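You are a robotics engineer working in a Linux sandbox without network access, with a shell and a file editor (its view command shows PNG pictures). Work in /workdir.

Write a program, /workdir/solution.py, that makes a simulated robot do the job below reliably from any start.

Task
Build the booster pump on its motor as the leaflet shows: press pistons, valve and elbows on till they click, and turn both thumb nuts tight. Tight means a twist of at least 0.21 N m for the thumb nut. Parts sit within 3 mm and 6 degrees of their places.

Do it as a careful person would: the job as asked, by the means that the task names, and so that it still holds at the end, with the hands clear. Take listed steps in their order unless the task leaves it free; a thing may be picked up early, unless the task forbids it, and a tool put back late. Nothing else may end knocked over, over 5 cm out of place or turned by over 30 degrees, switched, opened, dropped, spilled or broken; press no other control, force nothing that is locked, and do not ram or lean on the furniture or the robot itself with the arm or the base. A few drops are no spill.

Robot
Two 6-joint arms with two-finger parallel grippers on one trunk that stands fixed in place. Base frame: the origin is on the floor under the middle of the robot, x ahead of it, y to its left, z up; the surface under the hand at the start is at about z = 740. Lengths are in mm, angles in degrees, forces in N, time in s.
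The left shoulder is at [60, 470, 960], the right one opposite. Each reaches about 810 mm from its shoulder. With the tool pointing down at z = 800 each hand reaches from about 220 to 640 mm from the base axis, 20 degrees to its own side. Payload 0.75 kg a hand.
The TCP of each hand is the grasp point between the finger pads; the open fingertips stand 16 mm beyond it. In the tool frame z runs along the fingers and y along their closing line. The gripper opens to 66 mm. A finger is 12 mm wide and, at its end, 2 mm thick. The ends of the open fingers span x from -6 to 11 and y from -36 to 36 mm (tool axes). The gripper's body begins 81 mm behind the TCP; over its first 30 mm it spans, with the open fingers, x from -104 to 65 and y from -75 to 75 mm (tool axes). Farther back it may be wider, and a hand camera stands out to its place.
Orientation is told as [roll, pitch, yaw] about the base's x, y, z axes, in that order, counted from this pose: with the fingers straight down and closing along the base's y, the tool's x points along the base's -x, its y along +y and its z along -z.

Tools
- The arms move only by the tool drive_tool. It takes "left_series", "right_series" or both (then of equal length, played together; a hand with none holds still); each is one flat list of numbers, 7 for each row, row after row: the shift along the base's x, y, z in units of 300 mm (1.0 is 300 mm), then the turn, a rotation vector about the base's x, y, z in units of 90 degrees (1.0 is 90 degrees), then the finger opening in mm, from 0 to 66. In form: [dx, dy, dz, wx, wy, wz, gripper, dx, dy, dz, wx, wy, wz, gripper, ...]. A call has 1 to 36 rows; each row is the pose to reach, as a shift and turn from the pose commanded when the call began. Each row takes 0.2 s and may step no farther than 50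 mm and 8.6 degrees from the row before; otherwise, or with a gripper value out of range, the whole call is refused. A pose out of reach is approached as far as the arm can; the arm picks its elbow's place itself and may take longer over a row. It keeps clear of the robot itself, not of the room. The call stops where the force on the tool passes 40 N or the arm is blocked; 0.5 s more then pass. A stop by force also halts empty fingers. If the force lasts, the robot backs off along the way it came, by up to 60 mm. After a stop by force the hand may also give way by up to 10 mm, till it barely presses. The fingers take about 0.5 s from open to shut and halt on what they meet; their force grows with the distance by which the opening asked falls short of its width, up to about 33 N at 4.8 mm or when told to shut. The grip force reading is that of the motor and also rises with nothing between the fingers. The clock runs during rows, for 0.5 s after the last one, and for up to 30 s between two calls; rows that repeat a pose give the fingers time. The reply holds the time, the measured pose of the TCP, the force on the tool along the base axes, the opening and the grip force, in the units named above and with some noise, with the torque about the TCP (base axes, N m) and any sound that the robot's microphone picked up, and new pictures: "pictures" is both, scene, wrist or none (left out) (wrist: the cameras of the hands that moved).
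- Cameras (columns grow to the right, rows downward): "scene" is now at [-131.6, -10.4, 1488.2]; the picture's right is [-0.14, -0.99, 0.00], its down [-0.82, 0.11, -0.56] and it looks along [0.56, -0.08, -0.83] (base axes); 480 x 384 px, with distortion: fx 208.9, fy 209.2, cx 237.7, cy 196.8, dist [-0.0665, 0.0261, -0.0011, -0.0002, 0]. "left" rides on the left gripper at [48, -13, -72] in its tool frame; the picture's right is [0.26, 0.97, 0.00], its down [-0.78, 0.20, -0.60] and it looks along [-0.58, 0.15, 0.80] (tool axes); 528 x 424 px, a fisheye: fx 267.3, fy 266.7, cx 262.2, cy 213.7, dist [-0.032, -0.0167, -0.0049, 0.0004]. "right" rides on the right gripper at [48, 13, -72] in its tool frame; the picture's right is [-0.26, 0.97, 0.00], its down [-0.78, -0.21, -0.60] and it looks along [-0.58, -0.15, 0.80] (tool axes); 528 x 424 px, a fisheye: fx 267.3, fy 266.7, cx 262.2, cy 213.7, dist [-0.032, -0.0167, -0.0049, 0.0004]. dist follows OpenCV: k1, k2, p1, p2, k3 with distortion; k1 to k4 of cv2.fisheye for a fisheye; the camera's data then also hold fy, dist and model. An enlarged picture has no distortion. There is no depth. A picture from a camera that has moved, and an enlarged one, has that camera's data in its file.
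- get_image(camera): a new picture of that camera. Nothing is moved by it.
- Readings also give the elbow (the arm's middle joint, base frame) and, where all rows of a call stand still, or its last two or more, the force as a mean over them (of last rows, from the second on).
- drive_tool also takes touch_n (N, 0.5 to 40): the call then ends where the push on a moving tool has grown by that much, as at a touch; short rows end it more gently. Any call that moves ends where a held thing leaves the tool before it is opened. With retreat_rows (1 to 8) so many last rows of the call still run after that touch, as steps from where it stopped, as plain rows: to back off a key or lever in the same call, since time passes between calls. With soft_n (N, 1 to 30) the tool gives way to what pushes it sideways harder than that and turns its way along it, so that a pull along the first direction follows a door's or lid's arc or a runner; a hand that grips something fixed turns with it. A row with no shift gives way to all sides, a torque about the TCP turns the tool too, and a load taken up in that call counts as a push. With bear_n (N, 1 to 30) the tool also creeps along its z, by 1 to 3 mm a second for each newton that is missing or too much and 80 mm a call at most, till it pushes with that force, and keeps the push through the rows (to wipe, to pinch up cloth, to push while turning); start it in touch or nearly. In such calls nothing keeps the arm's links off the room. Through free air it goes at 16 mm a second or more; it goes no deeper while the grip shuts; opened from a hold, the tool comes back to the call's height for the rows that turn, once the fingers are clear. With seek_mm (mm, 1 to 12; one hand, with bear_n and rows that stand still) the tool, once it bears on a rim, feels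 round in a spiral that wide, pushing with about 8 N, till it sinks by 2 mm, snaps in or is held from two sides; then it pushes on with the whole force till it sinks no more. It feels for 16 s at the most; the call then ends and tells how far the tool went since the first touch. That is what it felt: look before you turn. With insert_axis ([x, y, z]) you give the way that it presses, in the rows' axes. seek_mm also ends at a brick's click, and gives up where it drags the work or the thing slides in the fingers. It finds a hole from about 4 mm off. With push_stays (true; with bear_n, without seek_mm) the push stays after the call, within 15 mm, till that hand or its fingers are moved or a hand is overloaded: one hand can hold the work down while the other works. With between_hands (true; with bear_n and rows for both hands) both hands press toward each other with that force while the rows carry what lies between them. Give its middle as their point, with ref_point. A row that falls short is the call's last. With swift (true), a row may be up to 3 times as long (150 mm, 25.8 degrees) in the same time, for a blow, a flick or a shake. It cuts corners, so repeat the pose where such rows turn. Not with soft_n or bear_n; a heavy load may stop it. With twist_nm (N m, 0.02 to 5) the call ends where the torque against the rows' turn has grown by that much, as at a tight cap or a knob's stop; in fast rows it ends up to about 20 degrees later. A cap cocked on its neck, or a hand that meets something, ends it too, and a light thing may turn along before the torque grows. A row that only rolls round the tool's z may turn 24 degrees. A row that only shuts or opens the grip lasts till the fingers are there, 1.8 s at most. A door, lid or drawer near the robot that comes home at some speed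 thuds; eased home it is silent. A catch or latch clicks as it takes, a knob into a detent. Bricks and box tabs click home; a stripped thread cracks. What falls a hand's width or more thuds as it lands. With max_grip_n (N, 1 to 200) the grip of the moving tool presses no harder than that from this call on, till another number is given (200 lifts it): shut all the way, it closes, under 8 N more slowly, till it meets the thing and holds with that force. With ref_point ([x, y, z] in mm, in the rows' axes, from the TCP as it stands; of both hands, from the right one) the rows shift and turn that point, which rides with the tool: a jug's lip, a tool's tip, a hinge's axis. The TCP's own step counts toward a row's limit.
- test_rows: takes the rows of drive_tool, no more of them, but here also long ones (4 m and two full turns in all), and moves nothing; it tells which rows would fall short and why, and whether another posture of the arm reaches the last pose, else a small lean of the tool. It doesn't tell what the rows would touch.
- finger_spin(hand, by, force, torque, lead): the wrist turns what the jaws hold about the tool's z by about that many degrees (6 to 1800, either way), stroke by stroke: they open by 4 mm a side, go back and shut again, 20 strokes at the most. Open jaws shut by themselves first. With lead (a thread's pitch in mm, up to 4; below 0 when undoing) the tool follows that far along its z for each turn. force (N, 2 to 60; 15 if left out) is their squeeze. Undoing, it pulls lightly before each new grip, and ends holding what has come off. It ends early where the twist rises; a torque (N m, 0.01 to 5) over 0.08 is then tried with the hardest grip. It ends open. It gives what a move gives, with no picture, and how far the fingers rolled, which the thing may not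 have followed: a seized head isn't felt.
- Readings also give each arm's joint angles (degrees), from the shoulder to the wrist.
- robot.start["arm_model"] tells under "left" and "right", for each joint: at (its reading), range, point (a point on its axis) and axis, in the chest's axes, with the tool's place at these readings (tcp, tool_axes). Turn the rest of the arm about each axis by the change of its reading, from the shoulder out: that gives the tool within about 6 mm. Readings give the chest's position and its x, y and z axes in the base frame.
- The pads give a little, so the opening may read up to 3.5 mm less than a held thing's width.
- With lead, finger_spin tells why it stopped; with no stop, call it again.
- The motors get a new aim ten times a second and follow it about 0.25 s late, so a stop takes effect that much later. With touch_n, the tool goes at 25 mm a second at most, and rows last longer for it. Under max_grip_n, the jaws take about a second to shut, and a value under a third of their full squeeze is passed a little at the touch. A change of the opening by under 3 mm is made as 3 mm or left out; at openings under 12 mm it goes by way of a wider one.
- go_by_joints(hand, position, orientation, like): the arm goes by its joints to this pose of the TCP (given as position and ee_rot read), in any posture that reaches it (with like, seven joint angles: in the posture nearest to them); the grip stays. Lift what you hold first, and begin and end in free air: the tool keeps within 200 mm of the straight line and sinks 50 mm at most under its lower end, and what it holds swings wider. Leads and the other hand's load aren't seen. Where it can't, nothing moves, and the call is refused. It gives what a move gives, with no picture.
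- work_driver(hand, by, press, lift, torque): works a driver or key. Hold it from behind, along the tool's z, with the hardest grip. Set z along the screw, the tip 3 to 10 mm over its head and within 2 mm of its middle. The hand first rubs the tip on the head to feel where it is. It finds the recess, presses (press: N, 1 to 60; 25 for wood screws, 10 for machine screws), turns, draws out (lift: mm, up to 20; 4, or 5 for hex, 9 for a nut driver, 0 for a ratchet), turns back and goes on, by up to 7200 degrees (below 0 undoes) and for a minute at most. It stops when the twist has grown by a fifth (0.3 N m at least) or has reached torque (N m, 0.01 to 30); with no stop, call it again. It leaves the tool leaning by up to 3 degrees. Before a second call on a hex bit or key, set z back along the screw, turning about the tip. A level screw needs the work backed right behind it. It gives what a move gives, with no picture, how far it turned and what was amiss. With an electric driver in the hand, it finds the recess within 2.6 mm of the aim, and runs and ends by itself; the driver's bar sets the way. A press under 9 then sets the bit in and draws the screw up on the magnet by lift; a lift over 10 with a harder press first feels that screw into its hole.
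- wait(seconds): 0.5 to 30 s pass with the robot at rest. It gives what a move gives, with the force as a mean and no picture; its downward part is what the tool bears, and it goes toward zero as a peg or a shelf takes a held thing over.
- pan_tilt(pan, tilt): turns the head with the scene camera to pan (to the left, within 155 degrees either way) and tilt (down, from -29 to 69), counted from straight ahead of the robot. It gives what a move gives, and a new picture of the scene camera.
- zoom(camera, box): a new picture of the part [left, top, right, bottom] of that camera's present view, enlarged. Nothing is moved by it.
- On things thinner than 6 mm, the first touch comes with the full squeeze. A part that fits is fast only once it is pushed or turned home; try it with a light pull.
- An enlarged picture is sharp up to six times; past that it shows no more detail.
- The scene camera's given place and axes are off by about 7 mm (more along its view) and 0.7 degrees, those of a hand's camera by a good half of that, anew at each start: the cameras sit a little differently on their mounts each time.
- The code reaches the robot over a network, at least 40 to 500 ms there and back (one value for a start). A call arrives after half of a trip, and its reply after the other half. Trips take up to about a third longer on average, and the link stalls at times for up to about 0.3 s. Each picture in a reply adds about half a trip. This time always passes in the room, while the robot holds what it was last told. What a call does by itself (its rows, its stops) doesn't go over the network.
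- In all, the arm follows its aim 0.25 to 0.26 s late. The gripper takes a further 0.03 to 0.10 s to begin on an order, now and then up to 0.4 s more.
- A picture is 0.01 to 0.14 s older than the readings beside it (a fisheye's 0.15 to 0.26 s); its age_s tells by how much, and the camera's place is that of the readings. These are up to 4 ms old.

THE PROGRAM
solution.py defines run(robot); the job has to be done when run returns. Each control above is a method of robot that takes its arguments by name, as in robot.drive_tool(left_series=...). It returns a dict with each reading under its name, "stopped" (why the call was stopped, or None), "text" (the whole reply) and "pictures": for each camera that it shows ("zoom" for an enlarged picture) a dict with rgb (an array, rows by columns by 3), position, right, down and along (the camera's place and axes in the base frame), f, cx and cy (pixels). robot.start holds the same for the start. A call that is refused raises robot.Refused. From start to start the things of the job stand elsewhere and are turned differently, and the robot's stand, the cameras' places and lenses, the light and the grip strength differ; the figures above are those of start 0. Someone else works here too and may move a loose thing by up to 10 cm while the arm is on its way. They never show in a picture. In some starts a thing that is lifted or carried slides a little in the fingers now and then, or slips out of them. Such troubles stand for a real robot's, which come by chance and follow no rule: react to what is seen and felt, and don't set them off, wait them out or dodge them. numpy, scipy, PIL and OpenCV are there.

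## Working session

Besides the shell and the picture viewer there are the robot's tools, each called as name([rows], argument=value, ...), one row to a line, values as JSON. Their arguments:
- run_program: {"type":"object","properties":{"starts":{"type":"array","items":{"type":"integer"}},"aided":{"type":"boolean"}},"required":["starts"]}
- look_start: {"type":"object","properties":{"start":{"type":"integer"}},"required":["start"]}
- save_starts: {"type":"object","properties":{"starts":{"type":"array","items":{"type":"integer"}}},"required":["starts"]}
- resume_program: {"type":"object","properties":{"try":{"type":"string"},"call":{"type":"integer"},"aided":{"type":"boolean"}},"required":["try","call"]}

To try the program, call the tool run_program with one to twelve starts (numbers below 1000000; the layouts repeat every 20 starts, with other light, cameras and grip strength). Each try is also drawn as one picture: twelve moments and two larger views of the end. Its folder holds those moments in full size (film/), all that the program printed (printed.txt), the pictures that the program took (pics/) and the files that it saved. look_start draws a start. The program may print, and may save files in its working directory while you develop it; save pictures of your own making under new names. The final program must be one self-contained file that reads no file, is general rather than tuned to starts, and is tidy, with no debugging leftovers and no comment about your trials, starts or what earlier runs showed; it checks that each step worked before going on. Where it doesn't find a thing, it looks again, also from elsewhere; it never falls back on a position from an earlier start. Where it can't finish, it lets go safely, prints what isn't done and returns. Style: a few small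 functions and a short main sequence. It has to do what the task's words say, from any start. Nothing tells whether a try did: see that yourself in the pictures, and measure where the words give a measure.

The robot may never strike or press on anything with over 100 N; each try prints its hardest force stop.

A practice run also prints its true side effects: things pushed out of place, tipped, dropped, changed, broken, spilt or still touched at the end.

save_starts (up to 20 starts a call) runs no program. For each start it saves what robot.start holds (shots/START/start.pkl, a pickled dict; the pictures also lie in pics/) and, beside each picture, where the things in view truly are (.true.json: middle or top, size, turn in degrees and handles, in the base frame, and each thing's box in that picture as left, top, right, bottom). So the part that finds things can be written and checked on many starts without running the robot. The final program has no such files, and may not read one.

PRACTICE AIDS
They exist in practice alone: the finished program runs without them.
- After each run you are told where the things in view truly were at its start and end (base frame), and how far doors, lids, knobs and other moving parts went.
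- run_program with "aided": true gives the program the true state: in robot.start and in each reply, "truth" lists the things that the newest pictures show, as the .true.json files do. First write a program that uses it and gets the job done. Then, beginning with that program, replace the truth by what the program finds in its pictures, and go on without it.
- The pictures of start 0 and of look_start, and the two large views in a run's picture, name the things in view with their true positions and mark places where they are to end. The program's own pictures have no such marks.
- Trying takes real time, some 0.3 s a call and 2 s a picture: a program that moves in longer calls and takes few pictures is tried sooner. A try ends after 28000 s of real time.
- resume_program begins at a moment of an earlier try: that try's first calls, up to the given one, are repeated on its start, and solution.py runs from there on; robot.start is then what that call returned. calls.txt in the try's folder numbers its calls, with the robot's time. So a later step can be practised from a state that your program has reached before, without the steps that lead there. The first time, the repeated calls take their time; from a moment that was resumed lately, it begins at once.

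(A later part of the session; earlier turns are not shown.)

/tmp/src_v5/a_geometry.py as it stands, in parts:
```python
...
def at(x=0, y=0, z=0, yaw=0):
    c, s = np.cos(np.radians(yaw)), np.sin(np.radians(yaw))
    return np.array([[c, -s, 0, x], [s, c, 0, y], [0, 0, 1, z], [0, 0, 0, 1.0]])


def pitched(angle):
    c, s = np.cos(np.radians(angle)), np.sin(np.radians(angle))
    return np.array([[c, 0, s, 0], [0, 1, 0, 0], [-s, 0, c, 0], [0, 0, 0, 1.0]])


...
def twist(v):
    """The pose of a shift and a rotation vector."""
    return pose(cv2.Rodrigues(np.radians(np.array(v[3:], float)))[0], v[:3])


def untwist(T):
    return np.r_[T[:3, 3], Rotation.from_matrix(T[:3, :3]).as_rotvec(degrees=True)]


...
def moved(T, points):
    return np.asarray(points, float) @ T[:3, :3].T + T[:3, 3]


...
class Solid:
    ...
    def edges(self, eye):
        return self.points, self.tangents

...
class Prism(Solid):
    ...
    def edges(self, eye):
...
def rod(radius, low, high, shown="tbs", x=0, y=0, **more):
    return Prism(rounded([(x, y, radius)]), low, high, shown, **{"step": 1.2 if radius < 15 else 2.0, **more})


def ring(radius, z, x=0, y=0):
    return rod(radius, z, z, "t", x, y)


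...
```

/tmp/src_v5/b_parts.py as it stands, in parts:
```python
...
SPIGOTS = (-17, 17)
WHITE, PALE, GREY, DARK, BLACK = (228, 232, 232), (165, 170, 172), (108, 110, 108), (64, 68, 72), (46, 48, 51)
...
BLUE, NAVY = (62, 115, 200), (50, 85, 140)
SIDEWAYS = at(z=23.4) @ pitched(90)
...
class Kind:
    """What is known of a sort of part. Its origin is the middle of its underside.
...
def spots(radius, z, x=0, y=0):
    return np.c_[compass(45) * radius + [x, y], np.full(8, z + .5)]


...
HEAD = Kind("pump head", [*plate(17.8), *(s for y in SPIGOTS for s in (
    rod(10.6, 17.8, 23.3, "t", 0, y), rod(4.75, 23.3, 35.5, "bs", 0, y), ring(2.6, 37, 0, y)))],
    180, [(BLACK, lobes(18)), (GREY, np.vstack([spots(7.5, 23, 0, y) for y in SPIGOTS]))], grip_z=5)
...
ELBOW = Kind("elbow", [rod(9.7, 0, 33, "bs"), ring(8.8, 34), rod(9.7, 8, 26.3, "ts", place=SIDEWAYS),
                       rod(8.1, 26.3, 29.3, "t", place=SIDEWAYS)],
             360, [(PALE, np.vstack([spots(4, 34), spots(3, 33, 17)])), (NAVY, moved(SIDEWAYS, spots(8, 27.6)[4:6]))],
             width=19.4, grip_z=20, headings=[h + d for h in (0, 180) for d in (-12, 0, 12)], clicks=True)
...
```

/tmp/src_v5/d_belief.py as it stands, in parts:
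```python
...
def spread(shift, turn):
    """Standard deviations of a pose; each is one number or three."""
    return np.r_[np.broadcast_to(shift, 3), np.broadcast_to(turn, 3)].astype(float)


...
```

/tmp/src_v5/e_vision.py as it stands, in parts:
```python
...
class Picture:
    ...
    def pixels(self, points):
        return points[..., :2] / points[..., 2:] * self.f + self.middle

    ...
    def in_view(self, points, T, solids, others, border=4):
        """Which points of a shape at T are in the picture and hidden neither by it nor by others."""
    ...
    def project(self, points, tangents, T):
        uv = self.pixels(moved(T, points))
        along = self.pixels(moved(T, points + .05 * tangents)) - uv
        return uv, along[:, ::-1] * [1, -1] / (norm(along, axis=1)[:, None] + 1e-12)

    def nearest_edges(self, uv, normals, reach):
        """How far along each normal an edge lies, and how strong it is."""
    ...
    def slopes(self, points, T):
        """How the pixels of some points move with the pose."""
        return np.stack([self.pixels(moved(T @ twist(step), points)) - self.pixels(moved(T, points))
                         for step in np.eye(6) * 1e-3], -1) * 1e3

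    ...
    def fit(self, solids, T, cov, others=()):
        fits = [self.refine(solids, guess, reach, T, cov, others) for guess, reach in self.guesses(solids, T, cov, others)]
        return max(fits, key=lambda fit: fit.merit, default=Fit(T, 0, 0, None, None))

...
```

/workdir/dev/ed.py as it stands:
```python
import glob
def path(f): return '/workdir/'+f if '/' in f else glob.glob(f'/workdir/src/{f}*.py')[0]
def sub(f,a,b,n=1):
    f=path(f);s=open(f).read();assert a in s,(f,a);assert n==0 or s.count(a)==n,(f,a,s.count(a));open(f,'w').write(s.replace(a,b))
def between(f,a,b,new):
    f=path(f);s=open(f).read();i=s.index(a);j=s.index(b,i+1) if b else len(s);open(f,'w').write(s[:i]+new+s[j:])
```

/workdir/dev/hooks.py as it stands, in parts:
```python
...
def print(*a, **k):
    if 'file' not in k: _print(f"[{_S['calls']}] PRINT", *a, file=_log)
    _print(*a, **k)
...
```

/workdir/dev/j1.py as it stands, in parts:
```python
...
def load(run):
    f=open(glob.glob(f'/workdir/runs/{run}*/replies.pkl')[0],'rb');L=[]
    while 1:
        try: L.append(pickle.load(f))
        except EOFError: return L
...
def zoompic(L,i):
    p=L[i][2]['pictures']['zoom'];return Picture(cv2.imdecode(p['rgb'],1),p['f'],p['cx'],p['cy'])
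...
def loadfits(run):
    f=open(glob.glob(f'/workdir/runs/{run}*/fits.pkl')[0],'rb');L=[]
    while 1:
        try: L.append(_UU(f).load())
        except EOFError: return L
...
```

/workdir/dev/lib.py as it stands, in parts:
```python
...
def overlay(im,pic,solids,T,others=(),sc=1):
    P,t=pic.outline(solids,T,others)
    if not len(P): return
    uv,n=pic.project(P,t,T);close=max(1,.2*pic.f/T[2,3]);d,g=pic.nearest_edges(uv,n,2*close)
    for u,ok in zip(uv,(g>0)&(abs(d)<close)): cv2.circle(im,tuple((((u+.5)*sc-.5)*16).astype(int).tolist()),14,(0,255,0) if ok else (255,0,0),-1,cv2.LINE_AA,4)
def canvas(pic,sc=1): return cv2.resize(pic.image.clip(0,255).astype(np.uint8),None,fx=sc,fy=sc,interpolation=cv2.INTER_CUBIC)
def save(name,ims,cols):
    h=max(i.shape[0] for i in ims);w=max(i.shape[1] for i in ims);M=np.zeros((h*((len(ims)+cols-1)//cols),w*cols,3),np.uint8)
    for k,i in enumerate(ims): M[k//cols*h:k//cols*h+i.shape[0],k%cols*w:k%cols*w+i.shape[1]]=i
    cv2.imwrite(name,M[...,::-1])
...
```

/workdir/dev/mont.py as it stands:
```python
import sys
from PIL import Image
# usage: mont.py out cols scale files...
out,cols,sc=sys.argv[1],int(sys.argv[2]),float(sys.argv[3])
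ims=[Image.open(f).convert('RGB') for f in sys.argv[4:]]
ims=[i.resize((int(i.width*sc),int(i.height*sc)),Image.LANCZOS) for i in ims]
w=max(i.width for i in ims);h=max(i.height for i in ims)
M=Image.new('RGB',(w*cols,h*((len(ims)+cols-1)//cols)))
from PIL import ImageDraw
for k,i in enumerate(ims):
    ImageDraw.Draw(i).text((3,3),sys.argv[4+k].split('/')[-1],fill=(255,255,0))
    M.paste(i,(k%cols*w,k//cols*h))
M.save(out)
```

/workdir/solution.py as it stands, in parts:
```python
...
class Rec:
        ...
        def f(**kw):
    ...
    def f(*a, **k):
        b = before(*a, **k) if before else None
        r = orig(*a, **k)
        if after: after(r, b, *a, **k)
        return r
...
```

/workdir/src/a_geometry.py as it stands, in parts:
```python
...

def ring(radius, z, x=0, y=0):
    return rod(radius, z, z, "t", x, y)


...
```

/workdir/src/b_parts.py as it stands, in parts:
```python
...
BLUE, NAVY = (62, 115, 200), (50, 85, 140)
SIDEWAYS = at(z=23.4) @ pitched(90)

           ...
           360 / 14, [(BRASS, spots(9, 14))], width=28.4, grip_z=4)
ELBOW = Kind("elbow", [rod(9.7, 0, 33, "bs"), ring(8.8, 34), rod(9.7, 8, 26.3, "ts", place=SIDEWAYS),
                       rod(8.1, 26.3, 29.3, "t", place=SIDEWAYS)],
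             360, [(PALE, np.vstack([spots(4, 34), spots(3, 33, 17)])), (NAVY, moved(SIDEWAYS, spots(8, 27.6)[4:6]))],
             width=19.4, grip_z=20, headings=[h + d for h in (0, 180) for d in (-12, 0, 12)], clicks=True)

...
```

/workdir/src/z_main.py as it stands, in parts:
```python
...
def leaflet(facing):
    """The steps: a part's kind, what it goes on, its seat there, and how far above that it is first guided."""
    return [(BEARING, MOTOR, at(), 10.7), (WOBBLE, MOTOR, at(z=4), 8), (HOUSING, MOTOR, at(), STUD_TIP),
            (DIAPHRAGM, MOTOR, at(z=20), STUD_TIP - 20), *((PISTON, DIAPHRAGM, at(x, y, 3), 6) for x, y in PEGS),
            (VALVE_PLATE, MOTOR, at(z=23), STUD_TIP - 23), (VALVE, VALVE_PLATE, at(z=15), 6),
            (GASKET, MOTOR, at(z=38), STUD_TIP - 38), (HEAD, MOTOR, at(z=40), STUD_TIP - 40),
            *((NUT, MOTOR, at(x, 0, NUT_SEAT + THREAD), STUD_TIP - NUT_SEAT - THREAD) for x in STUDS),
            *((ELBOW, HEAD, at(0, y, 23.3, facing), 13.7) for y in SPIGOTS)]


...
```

```bash
cd /workdir && python3 dev/mont.py /tmp/m.png 3 0.9 runs/037_start20/fit_0894.jpg runs/037_start20/fit_0895.jpg runs/037_start29/fit_1044.jpg runs/037_start29/fit_1066.jpg runs/037_start29/fit_1101.jpg runs/037_start29/fit_1102.jpg; cat dev/b1.py; cat dev/lib.py | head -40
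```

```text
# per-solid corrections (dx,dy,dz,dr) from recorded fits, poses marginalised
from j1 import *
import collections
runs=sys.argv[1].split(',');want=sys.argv[2:]
acc={}
for run in runs:
    L=load(run);Fs=loadfits(run);last=None
    for num,kind,T,share,others in Fs:
        if want and not any(w in kind.name for w in want): continue
        if share<.7 or L[num][0]!='zoom' or L[num][1]['camera']=='scene': continue
        if last is None or last[0]!=num: last=(num,zoompic(L,num))
        pic=last[1];eye=inv(T)[:3,3];S=kind.solids;rows=[]
        for k,s in enumerate(S):
            P,t=s.edges(eye)
            if not len(P): continue
            ok=pic.in_view(P,T,S,others);P,t=P[ok],t[ok]
            if len(P)<3: continue
            uv,n=pic.project(P,t,T);close=max(1,.2*pic.f/T[2,3]);d,g=pic.nearest_edges(uv,n,3*close)
            J=np.einsum('ni,nij->nj',n,pic.slopes(P,T))
            loc=moved(inv(s.place),P);c=s.outline.mean(0)
            tl=t@s.place[:3,:3];out=np.where((abs(tl[:,2])>.9)[:,None],loc[:,:2]-c,tl[:,1::-1]*[1,-1]);out/=norm(out,axis=1)[:,None]+1e-9
            out3=np.c_[out,np.zeros(len(P))]@s.place[:3,:3].T
            G=np.zeros((len(P),5*len(S)));G[:,5*k:5*k+2]=J[:,:2];G[:,5*k+4]=(J[:,:3]*out3).sum(1)
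            top=loc[:,2]>s.heights.mean()-1e-6;up=J[:,:3]@s.place[:3,2];G[:,5*k+2]=up*top;G[:,5*k+3]=up*~top
            w=np.minimum(g/12,1)/(1+(d/close/1.2)**2)**2/close**2
            rows.append((J,G,d,w))
        if not rows: continue
        J,G,d,w=(np.concatenate(x) for x in zip(*rows))
        A=inv(J.T*w@J+np.eye(6)*.3);B=J.T*w@G
        a=acc.setdefault(kind.name,[0,0,0,kind]);a[0]=a[0]+G.T*w@G-B.T@A@B;a[1]=a[1]+G.T@(w*d)-B.T@A@(J.T@(w*d));a[2]+=1
for name,(H,b,n,kind) in acc.items():
    lam=.02*np.median(np.diag(H)[np.diag(H)>0]);x=solve(H+lam*np.eye(len(b)),b).reshape(-1,5);I=np.diag(H).reshape(-1,5)
    print(name,n)
    for s,xx,ii in zip(kind.solids,x,I):
        if ii.max()>0: c=s.outline.mean(0);print(f'  c({c[0]:.1f},{c[1]:.1f}) r{norm(s.outline-c,axis=1).max():.1f} z{s.skin[:,2].min():.1f}..{s.skin[:,2].max():.1f} {s.shown:3}',' '.join(f'{k}{v:+.2f}' for k,v,i in zip(('x','y','top','bot','r'),xx,ii) if i>3*lam))
import glob,pickle,json,sys,time,os
from PIL import Image
for _f in sorted(glob.glob('/workdir/src/*.py')): exec(compile(open(_f).read(),_f,'exec'))
np.set_printoptions(precision=2,suppress=True,linewidth=200)
def loadpic(f):
    f=f.rsplit('.',1)[0];p=json.load(open(f+'.json'));p['rgb']=np.array(Image.open(f+'.png').convert('RGB'));return p
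def overlay(im,pic,solids,T,others=(),sc=1):
    P,t=pic.outline(solids,T,others)
    if not len(P): return
    uv,n=pic.project(P,t,T);close=max(1,.2*pic.f/T[2,3]);d,g=pic.nearest_edges(uv,n,2*close)
    for u,ok in zip(uv,(g>0)&(abs(d)<close)): cv2.circle(im,tuple((((u+.5)*sc-.5)*16).astype(int).tolist()),14,(0,255,0) if ok else (255,0,0),-1,cv2.LINE_AA,4)
def canvas(pic,sc=1): return cv2.resize(pic.image.clip(0,255).astype(np.uint8),None,fx=sc,fy=sc,interpolation=cv2.INTER_CUBIC)
def save(name,ims,cols):
    h=max(i.shape[0] for i in ims);w=max(i.shape[1] for i in ims);M=np.zeros((h*((len(ims)+cols-1)//cols),w*cols,3),np.uint8)
    for k,i in enumerate(ims): M[k//cols*h:k//cols*h+i.shape[0],k%cols*w:k%cols*w+i.shape[1]]=i
    cv2.imwrite(name,M[...,::-1])
KINDS=[MOTOR,BEARING,WOBBLE,HOUSING,DIAPHRAGM,PISTON,VALVE_PLATE,VALVE,GASKET,HEAD,NUT,ELBOW]
def truths(n): return json.load(open(f'/workdir/shots/{n%20}/pics/000_scene.true.json'))['things']
```

View /tmp/m.png

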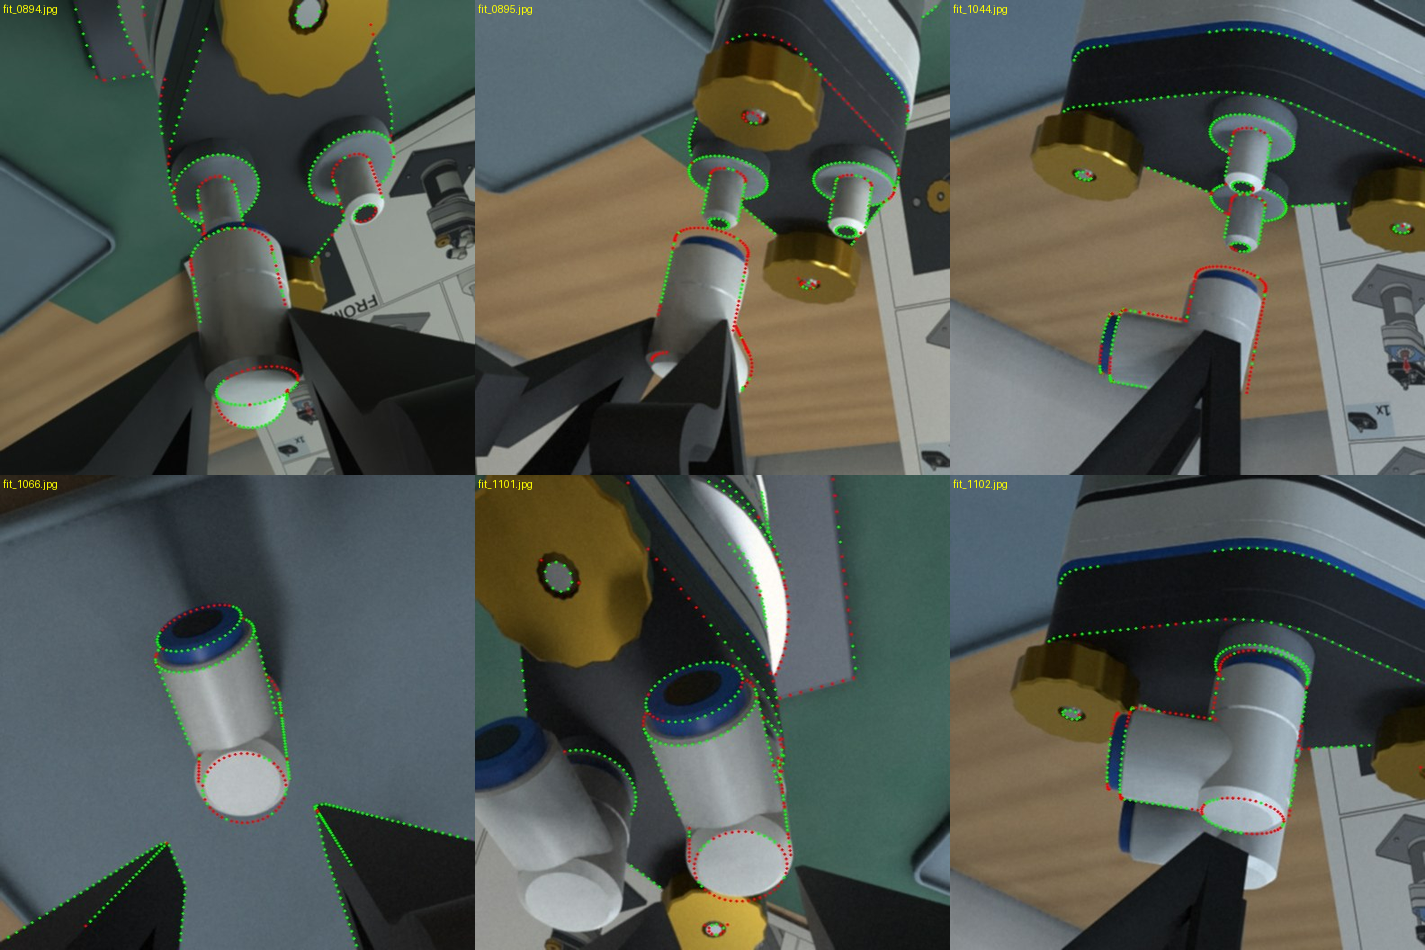

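```bash
cd /workdir/dev && cat j1.py && cat > /tmp/v1.py <<'EOF'
from j1 import *
ims=[]
for run,num,box in (('037_start29',1102,(120,150,420,450)),('037_start29',1061,None),('037_start29',1084,None),('037_start20',895,(130,180,330,420))):
    L=load(run);p=zoompic(L,num);im=p.image.clip(0,255).astype(np.uint8)
    h=im.shape[0]/475
    if box: im=im[int(box[1]*h):int(box[3]*h),int(box[0]*h):int(box[2]*h)]
    s=640/max(im.shape[:2]);ims.append(cv2.resize(im,None,fx=s,fy=s,interpolation=cv2.INTER_CUBIC))
save('/tmp/m.png',ims,2)
EOF
PYTHONPATH=. python3 /tmp/v1.py
```

```text
from lib import *
def load(run):
    f=open(glob.glob(f'/workdir/runs/{run}*/replies.pkl')[0],'rb');L=[]
    while 1:
        try: L.append(pickle.load(f))
        except EOFError: return L
def rp(o,s): return pose(Rotation.from_euler('xyz',o[s+'_ee_rot'],degrees=True).as_matrix(),o[s+'_position'])@DOWN
def series(run,side):
    L=load(run);lk=Linkage([60,470 if side=='left' else -470,960]);out=[]
    C=rp(L[0][2],side);C[:3,:3]=DOWN[:3,:3]
    for i,(n,kw,o) in enumerate(L):
        if side+'_position' not in o: continue
        rows=kw.get(side+'_series');path=[]
        if rows:
            for r in np.reshape(rows,(-1,7)):
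                path.append(pose(Rotation.from_rotvec(r[3:6]*90,degrees=True).as_matrix()@C[:3,:3],C[:3,3]+r[:3]*300))
            C=path[-1]
        q=lk.inverse(rp(o,side));J=lk.jacobian(q);R=lk.forward(q)[:3,:3]
        tau=np.degrees((R@J[:3]).T@o[side+'_ft_force'])/1000+(R@J[3:]).T@o[side+'_torque']
        out.append(dict(i=i,t=o['clock'],q=q,c=lk.inverse(C),n=len(path),tau=tau,name=n))
    return out
if __name__=='__main__':
    S=series('009',sys.argv[1])
    for a,b in zip(S,S[1:]):
        if int(sys.argv[2])<=b['i']<=int(sys.argv[3]):
            print(b['i'],f"{b['t']-a['t']:.1f} n{b['n']}",' | '.join(f"{b['c'][j]-a['c'][j]:5.2f} {b['q'][j]-a['q'][j]:5.2f} {b['c'][j]-b['q'][j]:5.2f} {b['tau'][j]:5.1f}" for j in (0,1,2,4)))
def zoompic(L,i):
    p=L[i][2]['pictures']['zoom'];return Picture(cv2.imdecode(p['rgb'],1),p['f'],p['cx'],p['cy'])
class _UU(pickle.Unpickler):
    def find_class(s,m,n): return globals()[n] if n in globals() and m not in('numpy','collections') and not m.startswith('numpy') else super().find_class(m,n)
    def persistent_load(s,i):
        if i=='robot': return None
        if i[0]=='C': return globals()[i[1:]]
        k=next(k for k in KINDS if k.name==i[1:]);return k if i[0]=='K' else k.solids
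def loadfits(run):
    f=open(glob.glob(f'/workdir/runs/{run}*/fits.pkl')[0],'rb');L=[]
    while 1:
        try: L.append(_UU(f).load())
        except EOFError: return L
def state(run,i): return _UU(open(glob.glob(f'/workdir/runs/{run}*/state_{i}.pkl')[0],'rb')).load()[0]Traceback (most recent call last):
  File "/tmp/v1.py", line 1, in <module>
    from j1 import *
  File "/workdir/dev/j1.py", line 1, in <module>
    from lib import *
  File "/workdir/dev/lib.py", line 3, in <module>
    for _f in sorted(glob.glob('/workdir/src/*.py')): exec(compile(open(_f).read(),_f,'exec'))
                                                      ~~~~^^^^^^^^^^^^^^^^^^^^^^^^^^^^^^^^^^^^
  File "/workdir/src/a_geometry.py", line 11, in <module>
    import cv2
ModuleNotFoundError: No module named 'cv2'
```

View /tmp/m.png

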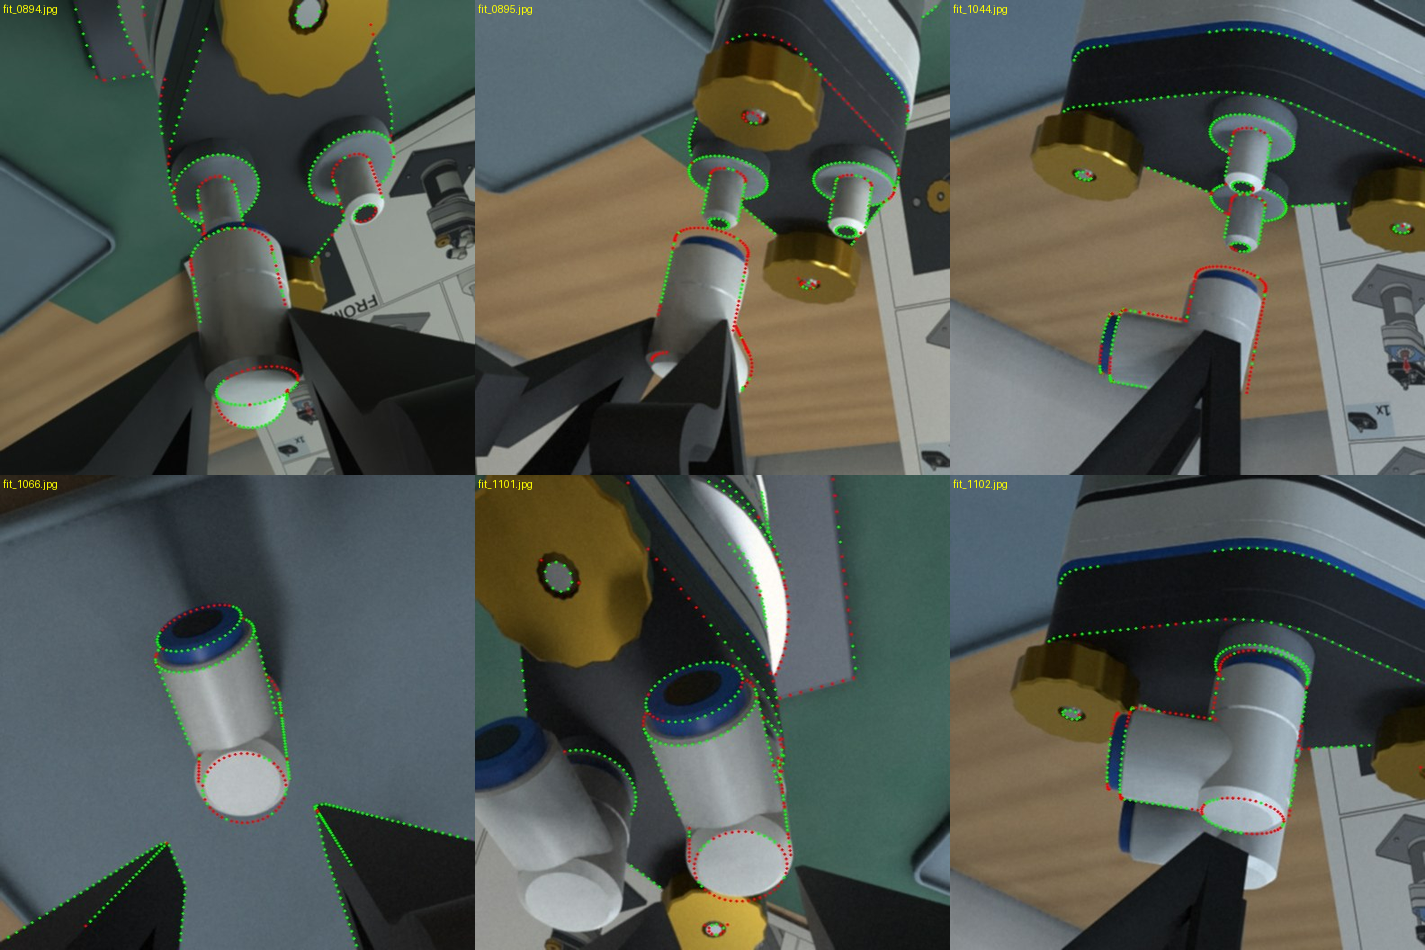

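```bash
cd /workdir/dev && echo $PYTHONPATH && printf '#!/bin/bash\ncd /workdir/dev && PYTHONPATH=/workdir/dev:$PYTHONPATH python3 "$@"\n' > py && chmod +x py && ./py /tmp/v1.py
```

```text
(no output)
```

View /tmp/m.png

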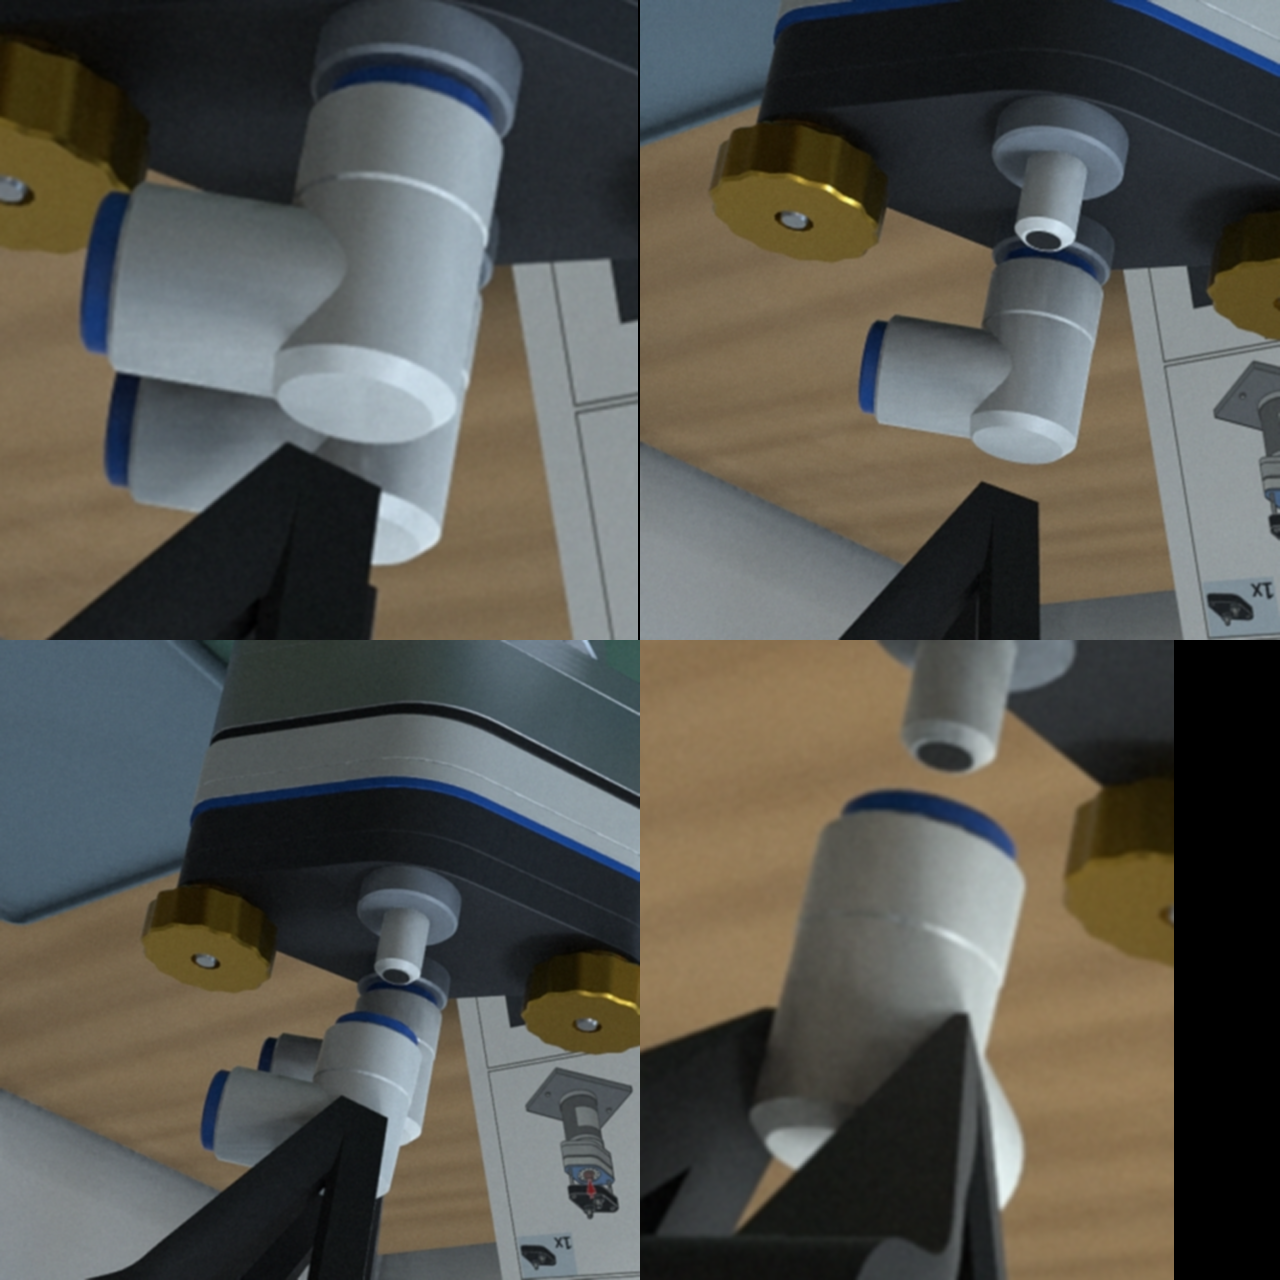

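```bash
cd /workdir/dev && cat > el1.py <<'EOF'
from j1 import *
names='cr cb sr sb st br bt tr tz az ar ae c2r c2e bore'.split()
x0=np.array([8.2,.3,9.8,3,14,9.3,32.3,7.7,34,23.4,9.3,26,8.1,29,4.8])
def shape(x):
    cr,cb,sr,sb,st,br,bt,tr,tz,az,ar,ae,c2r,c2e,bore=x;S=at(z=az)@pitched(90)
    n=lambda r,s=1.2:dict(step=s)
    return [rod(cr,cb,sb,'b',step=1.3),rod(sr,sb,st,'bs',step=1.3),rod(br,st,bt,'ts',step=1.3),rod(tr,tz,tz,'t',step=1.3),rod(ar,8,ae,'ts',place=S,step=1.3),rod(c2r,ae,c2e,'t',place=S,step=1.3),rod(bore,c2e+.3,c2e+.3,'t',place=S,step=1.3)]
views=[]
run='037_start29';L=load(run);Fs=loadfits(run)
for num,kind,T,share,others in Fs:
    if kind is HEAD and num in (1060,1061,1080,1081,1083,1084,1101,1102):
        fing=[o for o in others if o[2]==.8]
        for k,y in enumerate(SPIGOTS):
            if k==1 and num<1100: continue
            E=T@at(0,y,23.3,180)
            views.append([zoompic(L,num),E,[o for o in others if not (o[1] is ELBOW.solids and norm((o[0]-E)[:3,3])<8)]+[(T,HEAD.solids,-.25)],spread(.15,(.3,.3,2)),num,T])
# which way round is the head?
for v in views:
    best=None
    for flip in (0,180):
        for fy in (1,-1):
            pass
for num,kind,T,share,others in Fs:
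    if kind is ELBOW and num in (1060,1101): print(num,[untwist(inv(v[1])@T) for v in views if v[4]==num])
EOF
./py el1.py
```

```text
1060 [array([-1.38,  0.35, -1.5 , -0.72, -1.75, -0.63])]
1101 [array([ -1.85, -33.68,  -1.13,  -0.11,  -1.69,  -1.28]), array([-1.85,  0.32, -1.13, -0.11, -1.69, -1.28])]
```

```bash
cd /workdir/dev && python3 - <<'EOF'
s=open('el1.py').read()
s=s[:s.index('# which way')]+'''
# free views in the tray or in the fingers, with a wide prior
for r,nums in (('037_start29',(1063,1064,1066,1040,1043)),('037_start20',(890,894))):
    L=load(r)
    for num,kind,T,share,others in loadfits(r):
        if kind is ELBOW and num in nums: views.append([zoompic(L,num),T,others,spread(3,3),num,T])
x=x0.copy();poses=[v[1] for v in views]
for it,reach in enumerate((8,8,6,5,4,3,3,2.5,2.5,2.5)):
    S=shape(x);N=len(x)+6*len(views);A=np.zeros((N,N));b=np.zeros(N);A[:len(x),:len(x)]+=np.eye(len(x))/1;b[:len(x)]+=(x0-x)/1;shares=[]
    for k,(v,T) in enumerate(zip(views,poses)):
        pic=v[0];eye=inv(T)[:3,3];E=lambda S:[np.vstack(e) for e in zip(*(s.edges(eye) for s in S))]
        P,t=E(S);ok=pic.in_view(P,T,S,v[2]);uv,n=pic.project(P[ok],t[ok],T);d,g=pic.nearest_edges(uv,n,reach)
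        J=np.zeros((len(d),N));sl=slice(len(x)+6*k,len(x)+6*k+6);J[:,sl]=np.einsum('ni,nij->nj',n,pic.slopes(P[ok],T))
        for j in range(len(x)):
            for h in (1e-3,-1e-3):
                P2=E(shape(x+h*np.eye(len(x))[j]))[0]
                if len(P2)==len(P): J[:,j]=((pic.pixels(moved(T,P2[ok]))-uv)*n).sum(1)/h;break
        w=np.minimum(g/12,1)/(1+(d/(.35*reach))**2)**2*.3;A+=J.T*w@J;b+=J.T@(w*d)
        pr=np.diag(v[3]**-2);A[sl,sl]+=pr;b[sl]-=pr@untwist(inv(v[1])@T);shares.append(np.mean((g>0)&(abs(d)<max(1,.2*pic.f/T[2,3]))))
    st=solve(A,b);x=x+st[:len(x)];poses=[T@twist(st[len(x)+6*k:len(x)+6*k+6]) for k,T in enumerate(poses)]
print(' '.join(f'{n}={v:.2f}' for n,v in zip(names,x)))
for v,T,s in zip(views,poses,shares): print(v[4],untwist(inv(v[1])@T),f'{s:.2f}')
ims=[]
for k in (0,1,7,9,11,len(views)-1):
    im=canvas(views[k][0]);overlay(im,views[k][0],shape(x),poses[k],views[k][2]);c=views[k][0].pixels(moved(poses[k],[5,0,17])).astype(int);c=np.clip(c,150,np.array(im.shape[1::-1])-150)
    ims.append(cv2.resize(im[c[1]-150:c[1]+150,c[0]-150:c[0]+150],None,fx=1.5,fy=1.5))
save('/tmp/m.png',ims,3)
'''
open('el1.py','w').write(s)
EOF
./py el1.py
```

```text
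cr=8.22 cb=1.03 sr=10.05 sb=4.23 st=14.00 br=9.91 bt=32.86 tr=7.84 tz=34.88 az=23.94 ar=9.60 ae=25.15 c2r=8.07 c2e=28.20 bore=5.01
1060 [ 0.11  0.05 -0.09 -0.09  0.1   0.33] 0.64
1061 [ 0.1   0.02  0.03 -0.02  0.07 -0.96] 0.71
1080 [ 0.05  0.05  0.01 -0.07  0.11  1.22] 0.61
1081 [ 0.05  0.01  0.   -0.    0.06 -0.82] 0.74
1083 [ 0.05  0.06  0.02 -0.06  0.17  1.38] 0.60
1084 [ 0.06  0.   -0.01  0.    0.06 -0.72] 0.69
1101 [-0.01  0.03  0.07 -0.05  0.08  1.65] 0.64
1101 [-0.07 -0.09  0.09  0.07 -0.06 -0.52] 0.62
1102 [ 0.07  0.01  0.01 -0.01  0.12 -0.46] 0.77
1102 [-0.01 -0.   -0.04  0.02 -0.04 -1.44] 0.73
1040 [ 1.37  0.22 -0.03  0.78 -0.03 -0.02] 0.68
1043 [ 1.38  0.19  0.13  0.81  0.08 -0.04] 0.64
1064 [ 1.96  0.08 -1.66 -0.04 -1.65 -0.08] 0.78
1066 [ 2.12  0.06 -0.67  0.08 -1.43 -0.24] 0.67
890 [-4.25  0.11  1.54  1.61 -0.54 -0.1 ] 0.69
894 [-4.19  0.13  1.52  1.65 -0.5  -0.03] 0.66
```

View /tmp/m.png

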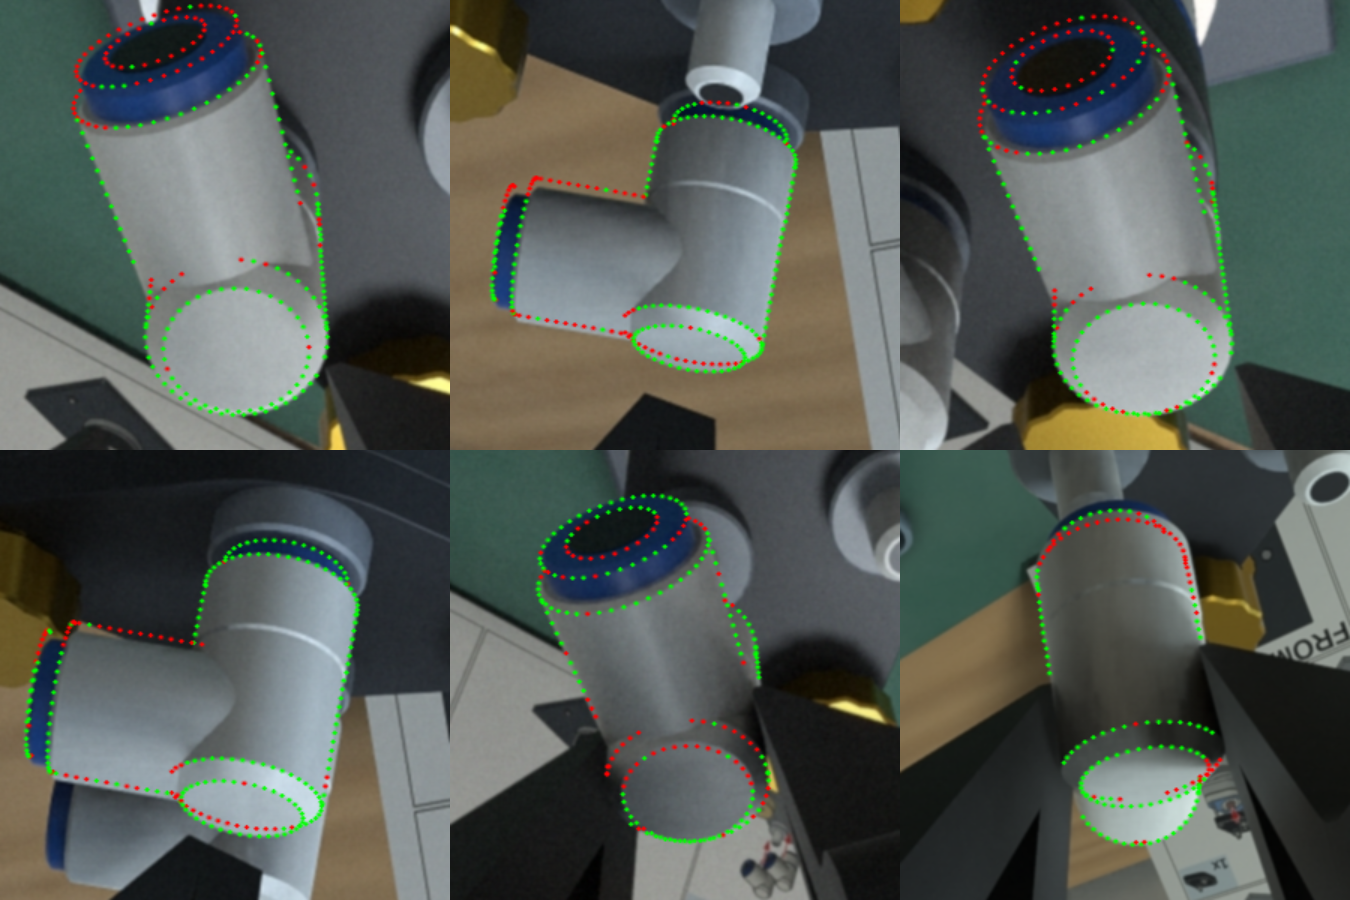

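```bash
cd /workdir/dev && sed -i 's/^x0=.*/x0=np.array([8.2,.3,10,3.5,14,9.8,32,7.8,34.1,24.5,9.5,25.1,8.0,28.1,4.6])/; s/at(0,y,23.3,180)/at(0,y,24,180)/' el1.py && ./py el1.py
```

```text
cr=8.36 cb=0.57 sr=10.06 sb=3.55 st=14.00 br=9.90 bt=32.16 tr=7.86 tz=34.21 az=24.13 ar=9.49 ae=24.57 c2r=8.15 c2e=27.92 bore=4.84
1060 [ 0.1   0.06 -0.1  -0.09  0.04 -0.17] 0.80
1061 [ 0.11  0.01  0.02 -0.02  0.06  0.47] 0.79
1080 [ 0.04  0.05 -0.01 -0.08  0.1  -0.07] 0.85
1081 [0.07 0.   0.01 0.   0.06 0.84] 0.80
1083 [ 0.03  0.05 -0.   -0.05  0.11 -0.05] 0.81
1084 [ 0.08 -0.   -0.01  0.    0.04  0.73] 0.79
1101 [-0.02  0.03  0.05 -0.05  0.05  0.  ] 0.81
1101 [-0.08 -0.1   0.1   0.08 -0.06 -0.91] 0.81
1102 [ 0.09 -0.01  0.01  0.02  0.14  0.51] 0.68
1102 [-0.01 -0.03 -0.06  0.01 -0.01 -0.6 ] 0.80
1040 [ 1.86  0.16  0.12  0.42 -2.43 -0.9 ] 0.46
1043 [ 2.02  0.12  0.38  0.46 -2.43 -0.97] 0.47
1064 [ 2.84  0.04 -1.33 -0.27 -4.18 -0.85] 0.54
1066 [ 2.98  0.   -0.37 -0.17 -4.42 -1.13] 0.59
890 [-4.66  0.12  2.11  1.63  0.27 -0.21] 0.72
894 [-4.79  0.2   2.17  1.77  0.35 -0.2 ] 0.72
```

View /tmp/m.png

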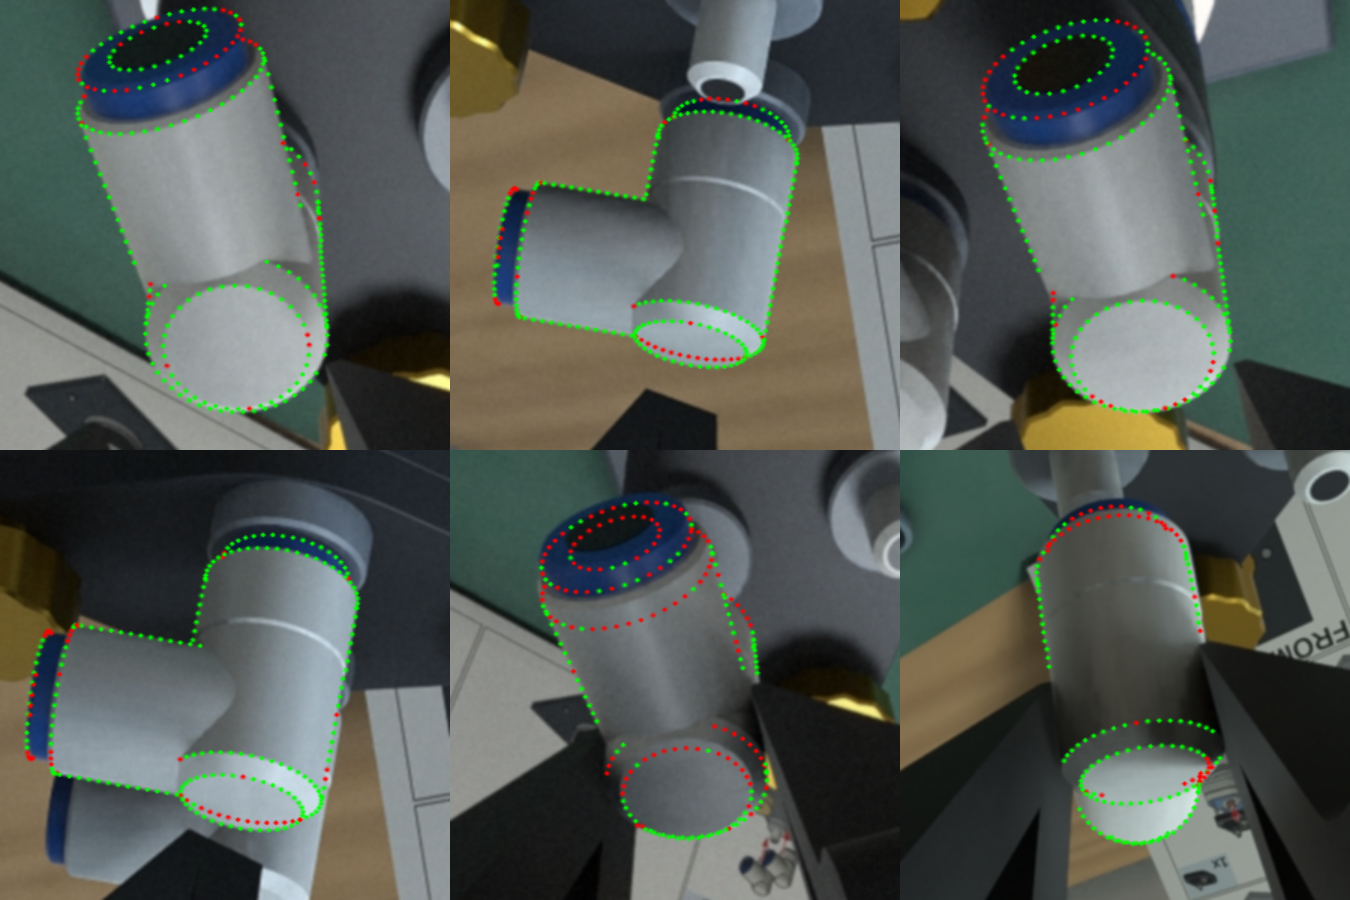

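```bash
cd /workdir/dev && sed -i 's/^x0=.*/x0=np.array([8.3,.4,10,3.5,14,9.9,32.1,7.85,34.2,24.1,9.5,24.6,7.3,28.1,4.8])/; s/c2e+.3/c2e/g' el1.py && sed -i "s/^for r,nums in .*/for r,nums in ():/; s/for k in (0,1,7,9,11,len(views)-1)/for k in (0,1)/" el1.py && ./py el1.py | head -11
cat > /tmp/e2.py <<'EOF'
from ed import *
sub('a','''def ring(radius, z, x=0, y=0):
    return rod(radius, z, z, "t", x, y)''','''def ring(radius, z, x=0, y=0, **more):
    return rod(radius, z, z, "t", x, y, **more)''')
sub('b','SIDEWAYS = at(z=23.4)','SIDEWAYS = at(z=24.1)')
between('b','ELBOW = Kind','             width=19.4','''ELBOW = Kind("elbow", [rod(8.3, .4, 3.5, "b"), rod(9.97, 3.5, 32.1), ring(7.85, 34.2), rod(9.5, 8, 24.6, "ts", place=SIDEWAYS),
                       rod(7.4, 24.6, 28.1, "t", place=SIDEWAYS), ring(4.8, 28.1, place=SIDEWAYS)],
             360, [(PALE, np.vstack([spots(4, 34), spots(3, 33.5, 17)])), (NAVY, moved(SIDEWAYS, spots(7.8, 26.3)[4:6]))],
''')
sub('b','width=19.4','width=20')
sub('z','at(0, y, 23.3, facing), 13.7','at(0, y, 24, facing), 13.3')
EOF
./py /tmp/e2.py
cat > el2.py <<'EOF'
from j1 import *
ims=[]
for r,nums in (('037_start29',(1063,1064,1066,1040,1043)),('037_start20',(890,894))):
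    L=load(r);Fs=loadfits(r)
    for num,kind,T,share,others in Fs:
        if kind is ELBOW and num in nums:
            pic=zoompic(L,num);f=pic.fit(ELBOW.solids,T,np.diag(spread(2.5,2.5)**2),others);s=f'{num} {f.share:.2f} {untwist(inv(T)@f.T)}'
            im=canvas(pic);overlay(im,pic,ELBOW.solids,f.T,others);todo=[(im,pic,f.T)]
            H=[t for n,k,t,_,_ in Fs if k is HEAD and n==num];H2=[(t,o) for n,k,t,_,o in Fs if k is HEAD and n==num+1]
            if H and H2:
                T2=H2[0][0]@inv(H[0])@f.T;p2=zoompic(L,num+1);o2=[o for o in H2[0][1] if o[1] is not ELBOW.solids];f2=p2.fit(ELBOW.solids,T2,np.diag(spread(1.5,1.5)**2),o2)
                s+=f' | side {f2.share:.2f} {untwist(inv(T2)@f2.T)} rel head {untwist(inv(H2[0][0])@f2.T)[:3]}'
                im=canvas(p2);overlay(im,p2,ELBOW.solids,f2.T,o2);todo.append((im,p2,f2.T))
            print(s)
            if num in(1066,1043,894):
              for im,pic,T in todo:
                c=pic.pixels(moved(T,[5,0,17])).astype(int);c=np.clip(c,150,np.array(im.shape[1::-1])-150);ims.append(cv2.resize(im[c[1]-150:c[1]+150,c[0]-150:c[0]+150],None,fx=1.4,fy=1.4))
save('/tmp/m.png',ims,3)
EOF
./py el2.py
```

```text
cr=8.32 cb=0.52 sr=10.04 sb=3.55 st=14.00 br=9.88 bt=32.21 tr=7.83 tz=34.23 az=24.12 ar=9.49 ae=24.51 c2r=7.44 c2e=28.15 bore=4.84
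1060 [ 0.12  0.05 -0.09 -0.09  0.09 -0.14] 0.87
1061 [0.1  0.02 0.01 0.03 0.02 0.52] 0.83
1080 [ 0.06  0.04 -0.   -0.06  0.15 -0.03] 0.89
1081 [ 0.05  0.01  0.01 -0.01  0.01  0.68] 0.83
1083 [ 0.06  0.04  0.01 -0.04  0.16  0.03] 0.85
1084 [ 0.06 -0.   -0.01 -0.    0.02  0.68] 0.81
1101 [ 0.    0.02  0.06 -0.03  0.09  0.07] 0.87
1101 [-0.04 -0.1   0.11  0.09 -0.04 -0.88] 0.88
1102 [ 0.07 -0.   -0.01  0.01  0.09  0.4 ] 0.78
1102 [-0.02 -0.01 -0.07  0.06 -0.06 -0.55] 0.85
1040 0.80 [ 1.76  0.08  1.66  1.14  1.45 -0.02] | side 0.82 [0.25 0.12 0.25 0.08 0.3  1.15] rel head [ -4.5  -17.02  53.72]
1043 0.85 [ 1.79  0.04  1.83  1.16  1.53 -0.01] | side 0.84 [0.11 0.58 0.05 0.   0.32 1.06] rel head [ -1.55 -17.8   47.85]
1064 0.85 [ 2.28 -0.46  0.79 -0.59 -0.23  0.06]
1066 0.79 [ 2.58 -0.56  1.26 -0.56 -0.04 -0.01]
890 0.91 [-7.17  0.4   3.15  2.11  1.15 -0.75] | side 0.94 [ 0.2   0.06  0.14 -0.26 -0.05 -0.45] rel head [ -6.04 -15.02  56.34]
894 0.89 [-7.17  0.38  3.15  2.09  1.21 -0.64] | side 0.96 [ 0.29  1.14  1.99  0.01 -0.08 -0.5 ] rel head [ -5.83 -15.11  48.01]
```

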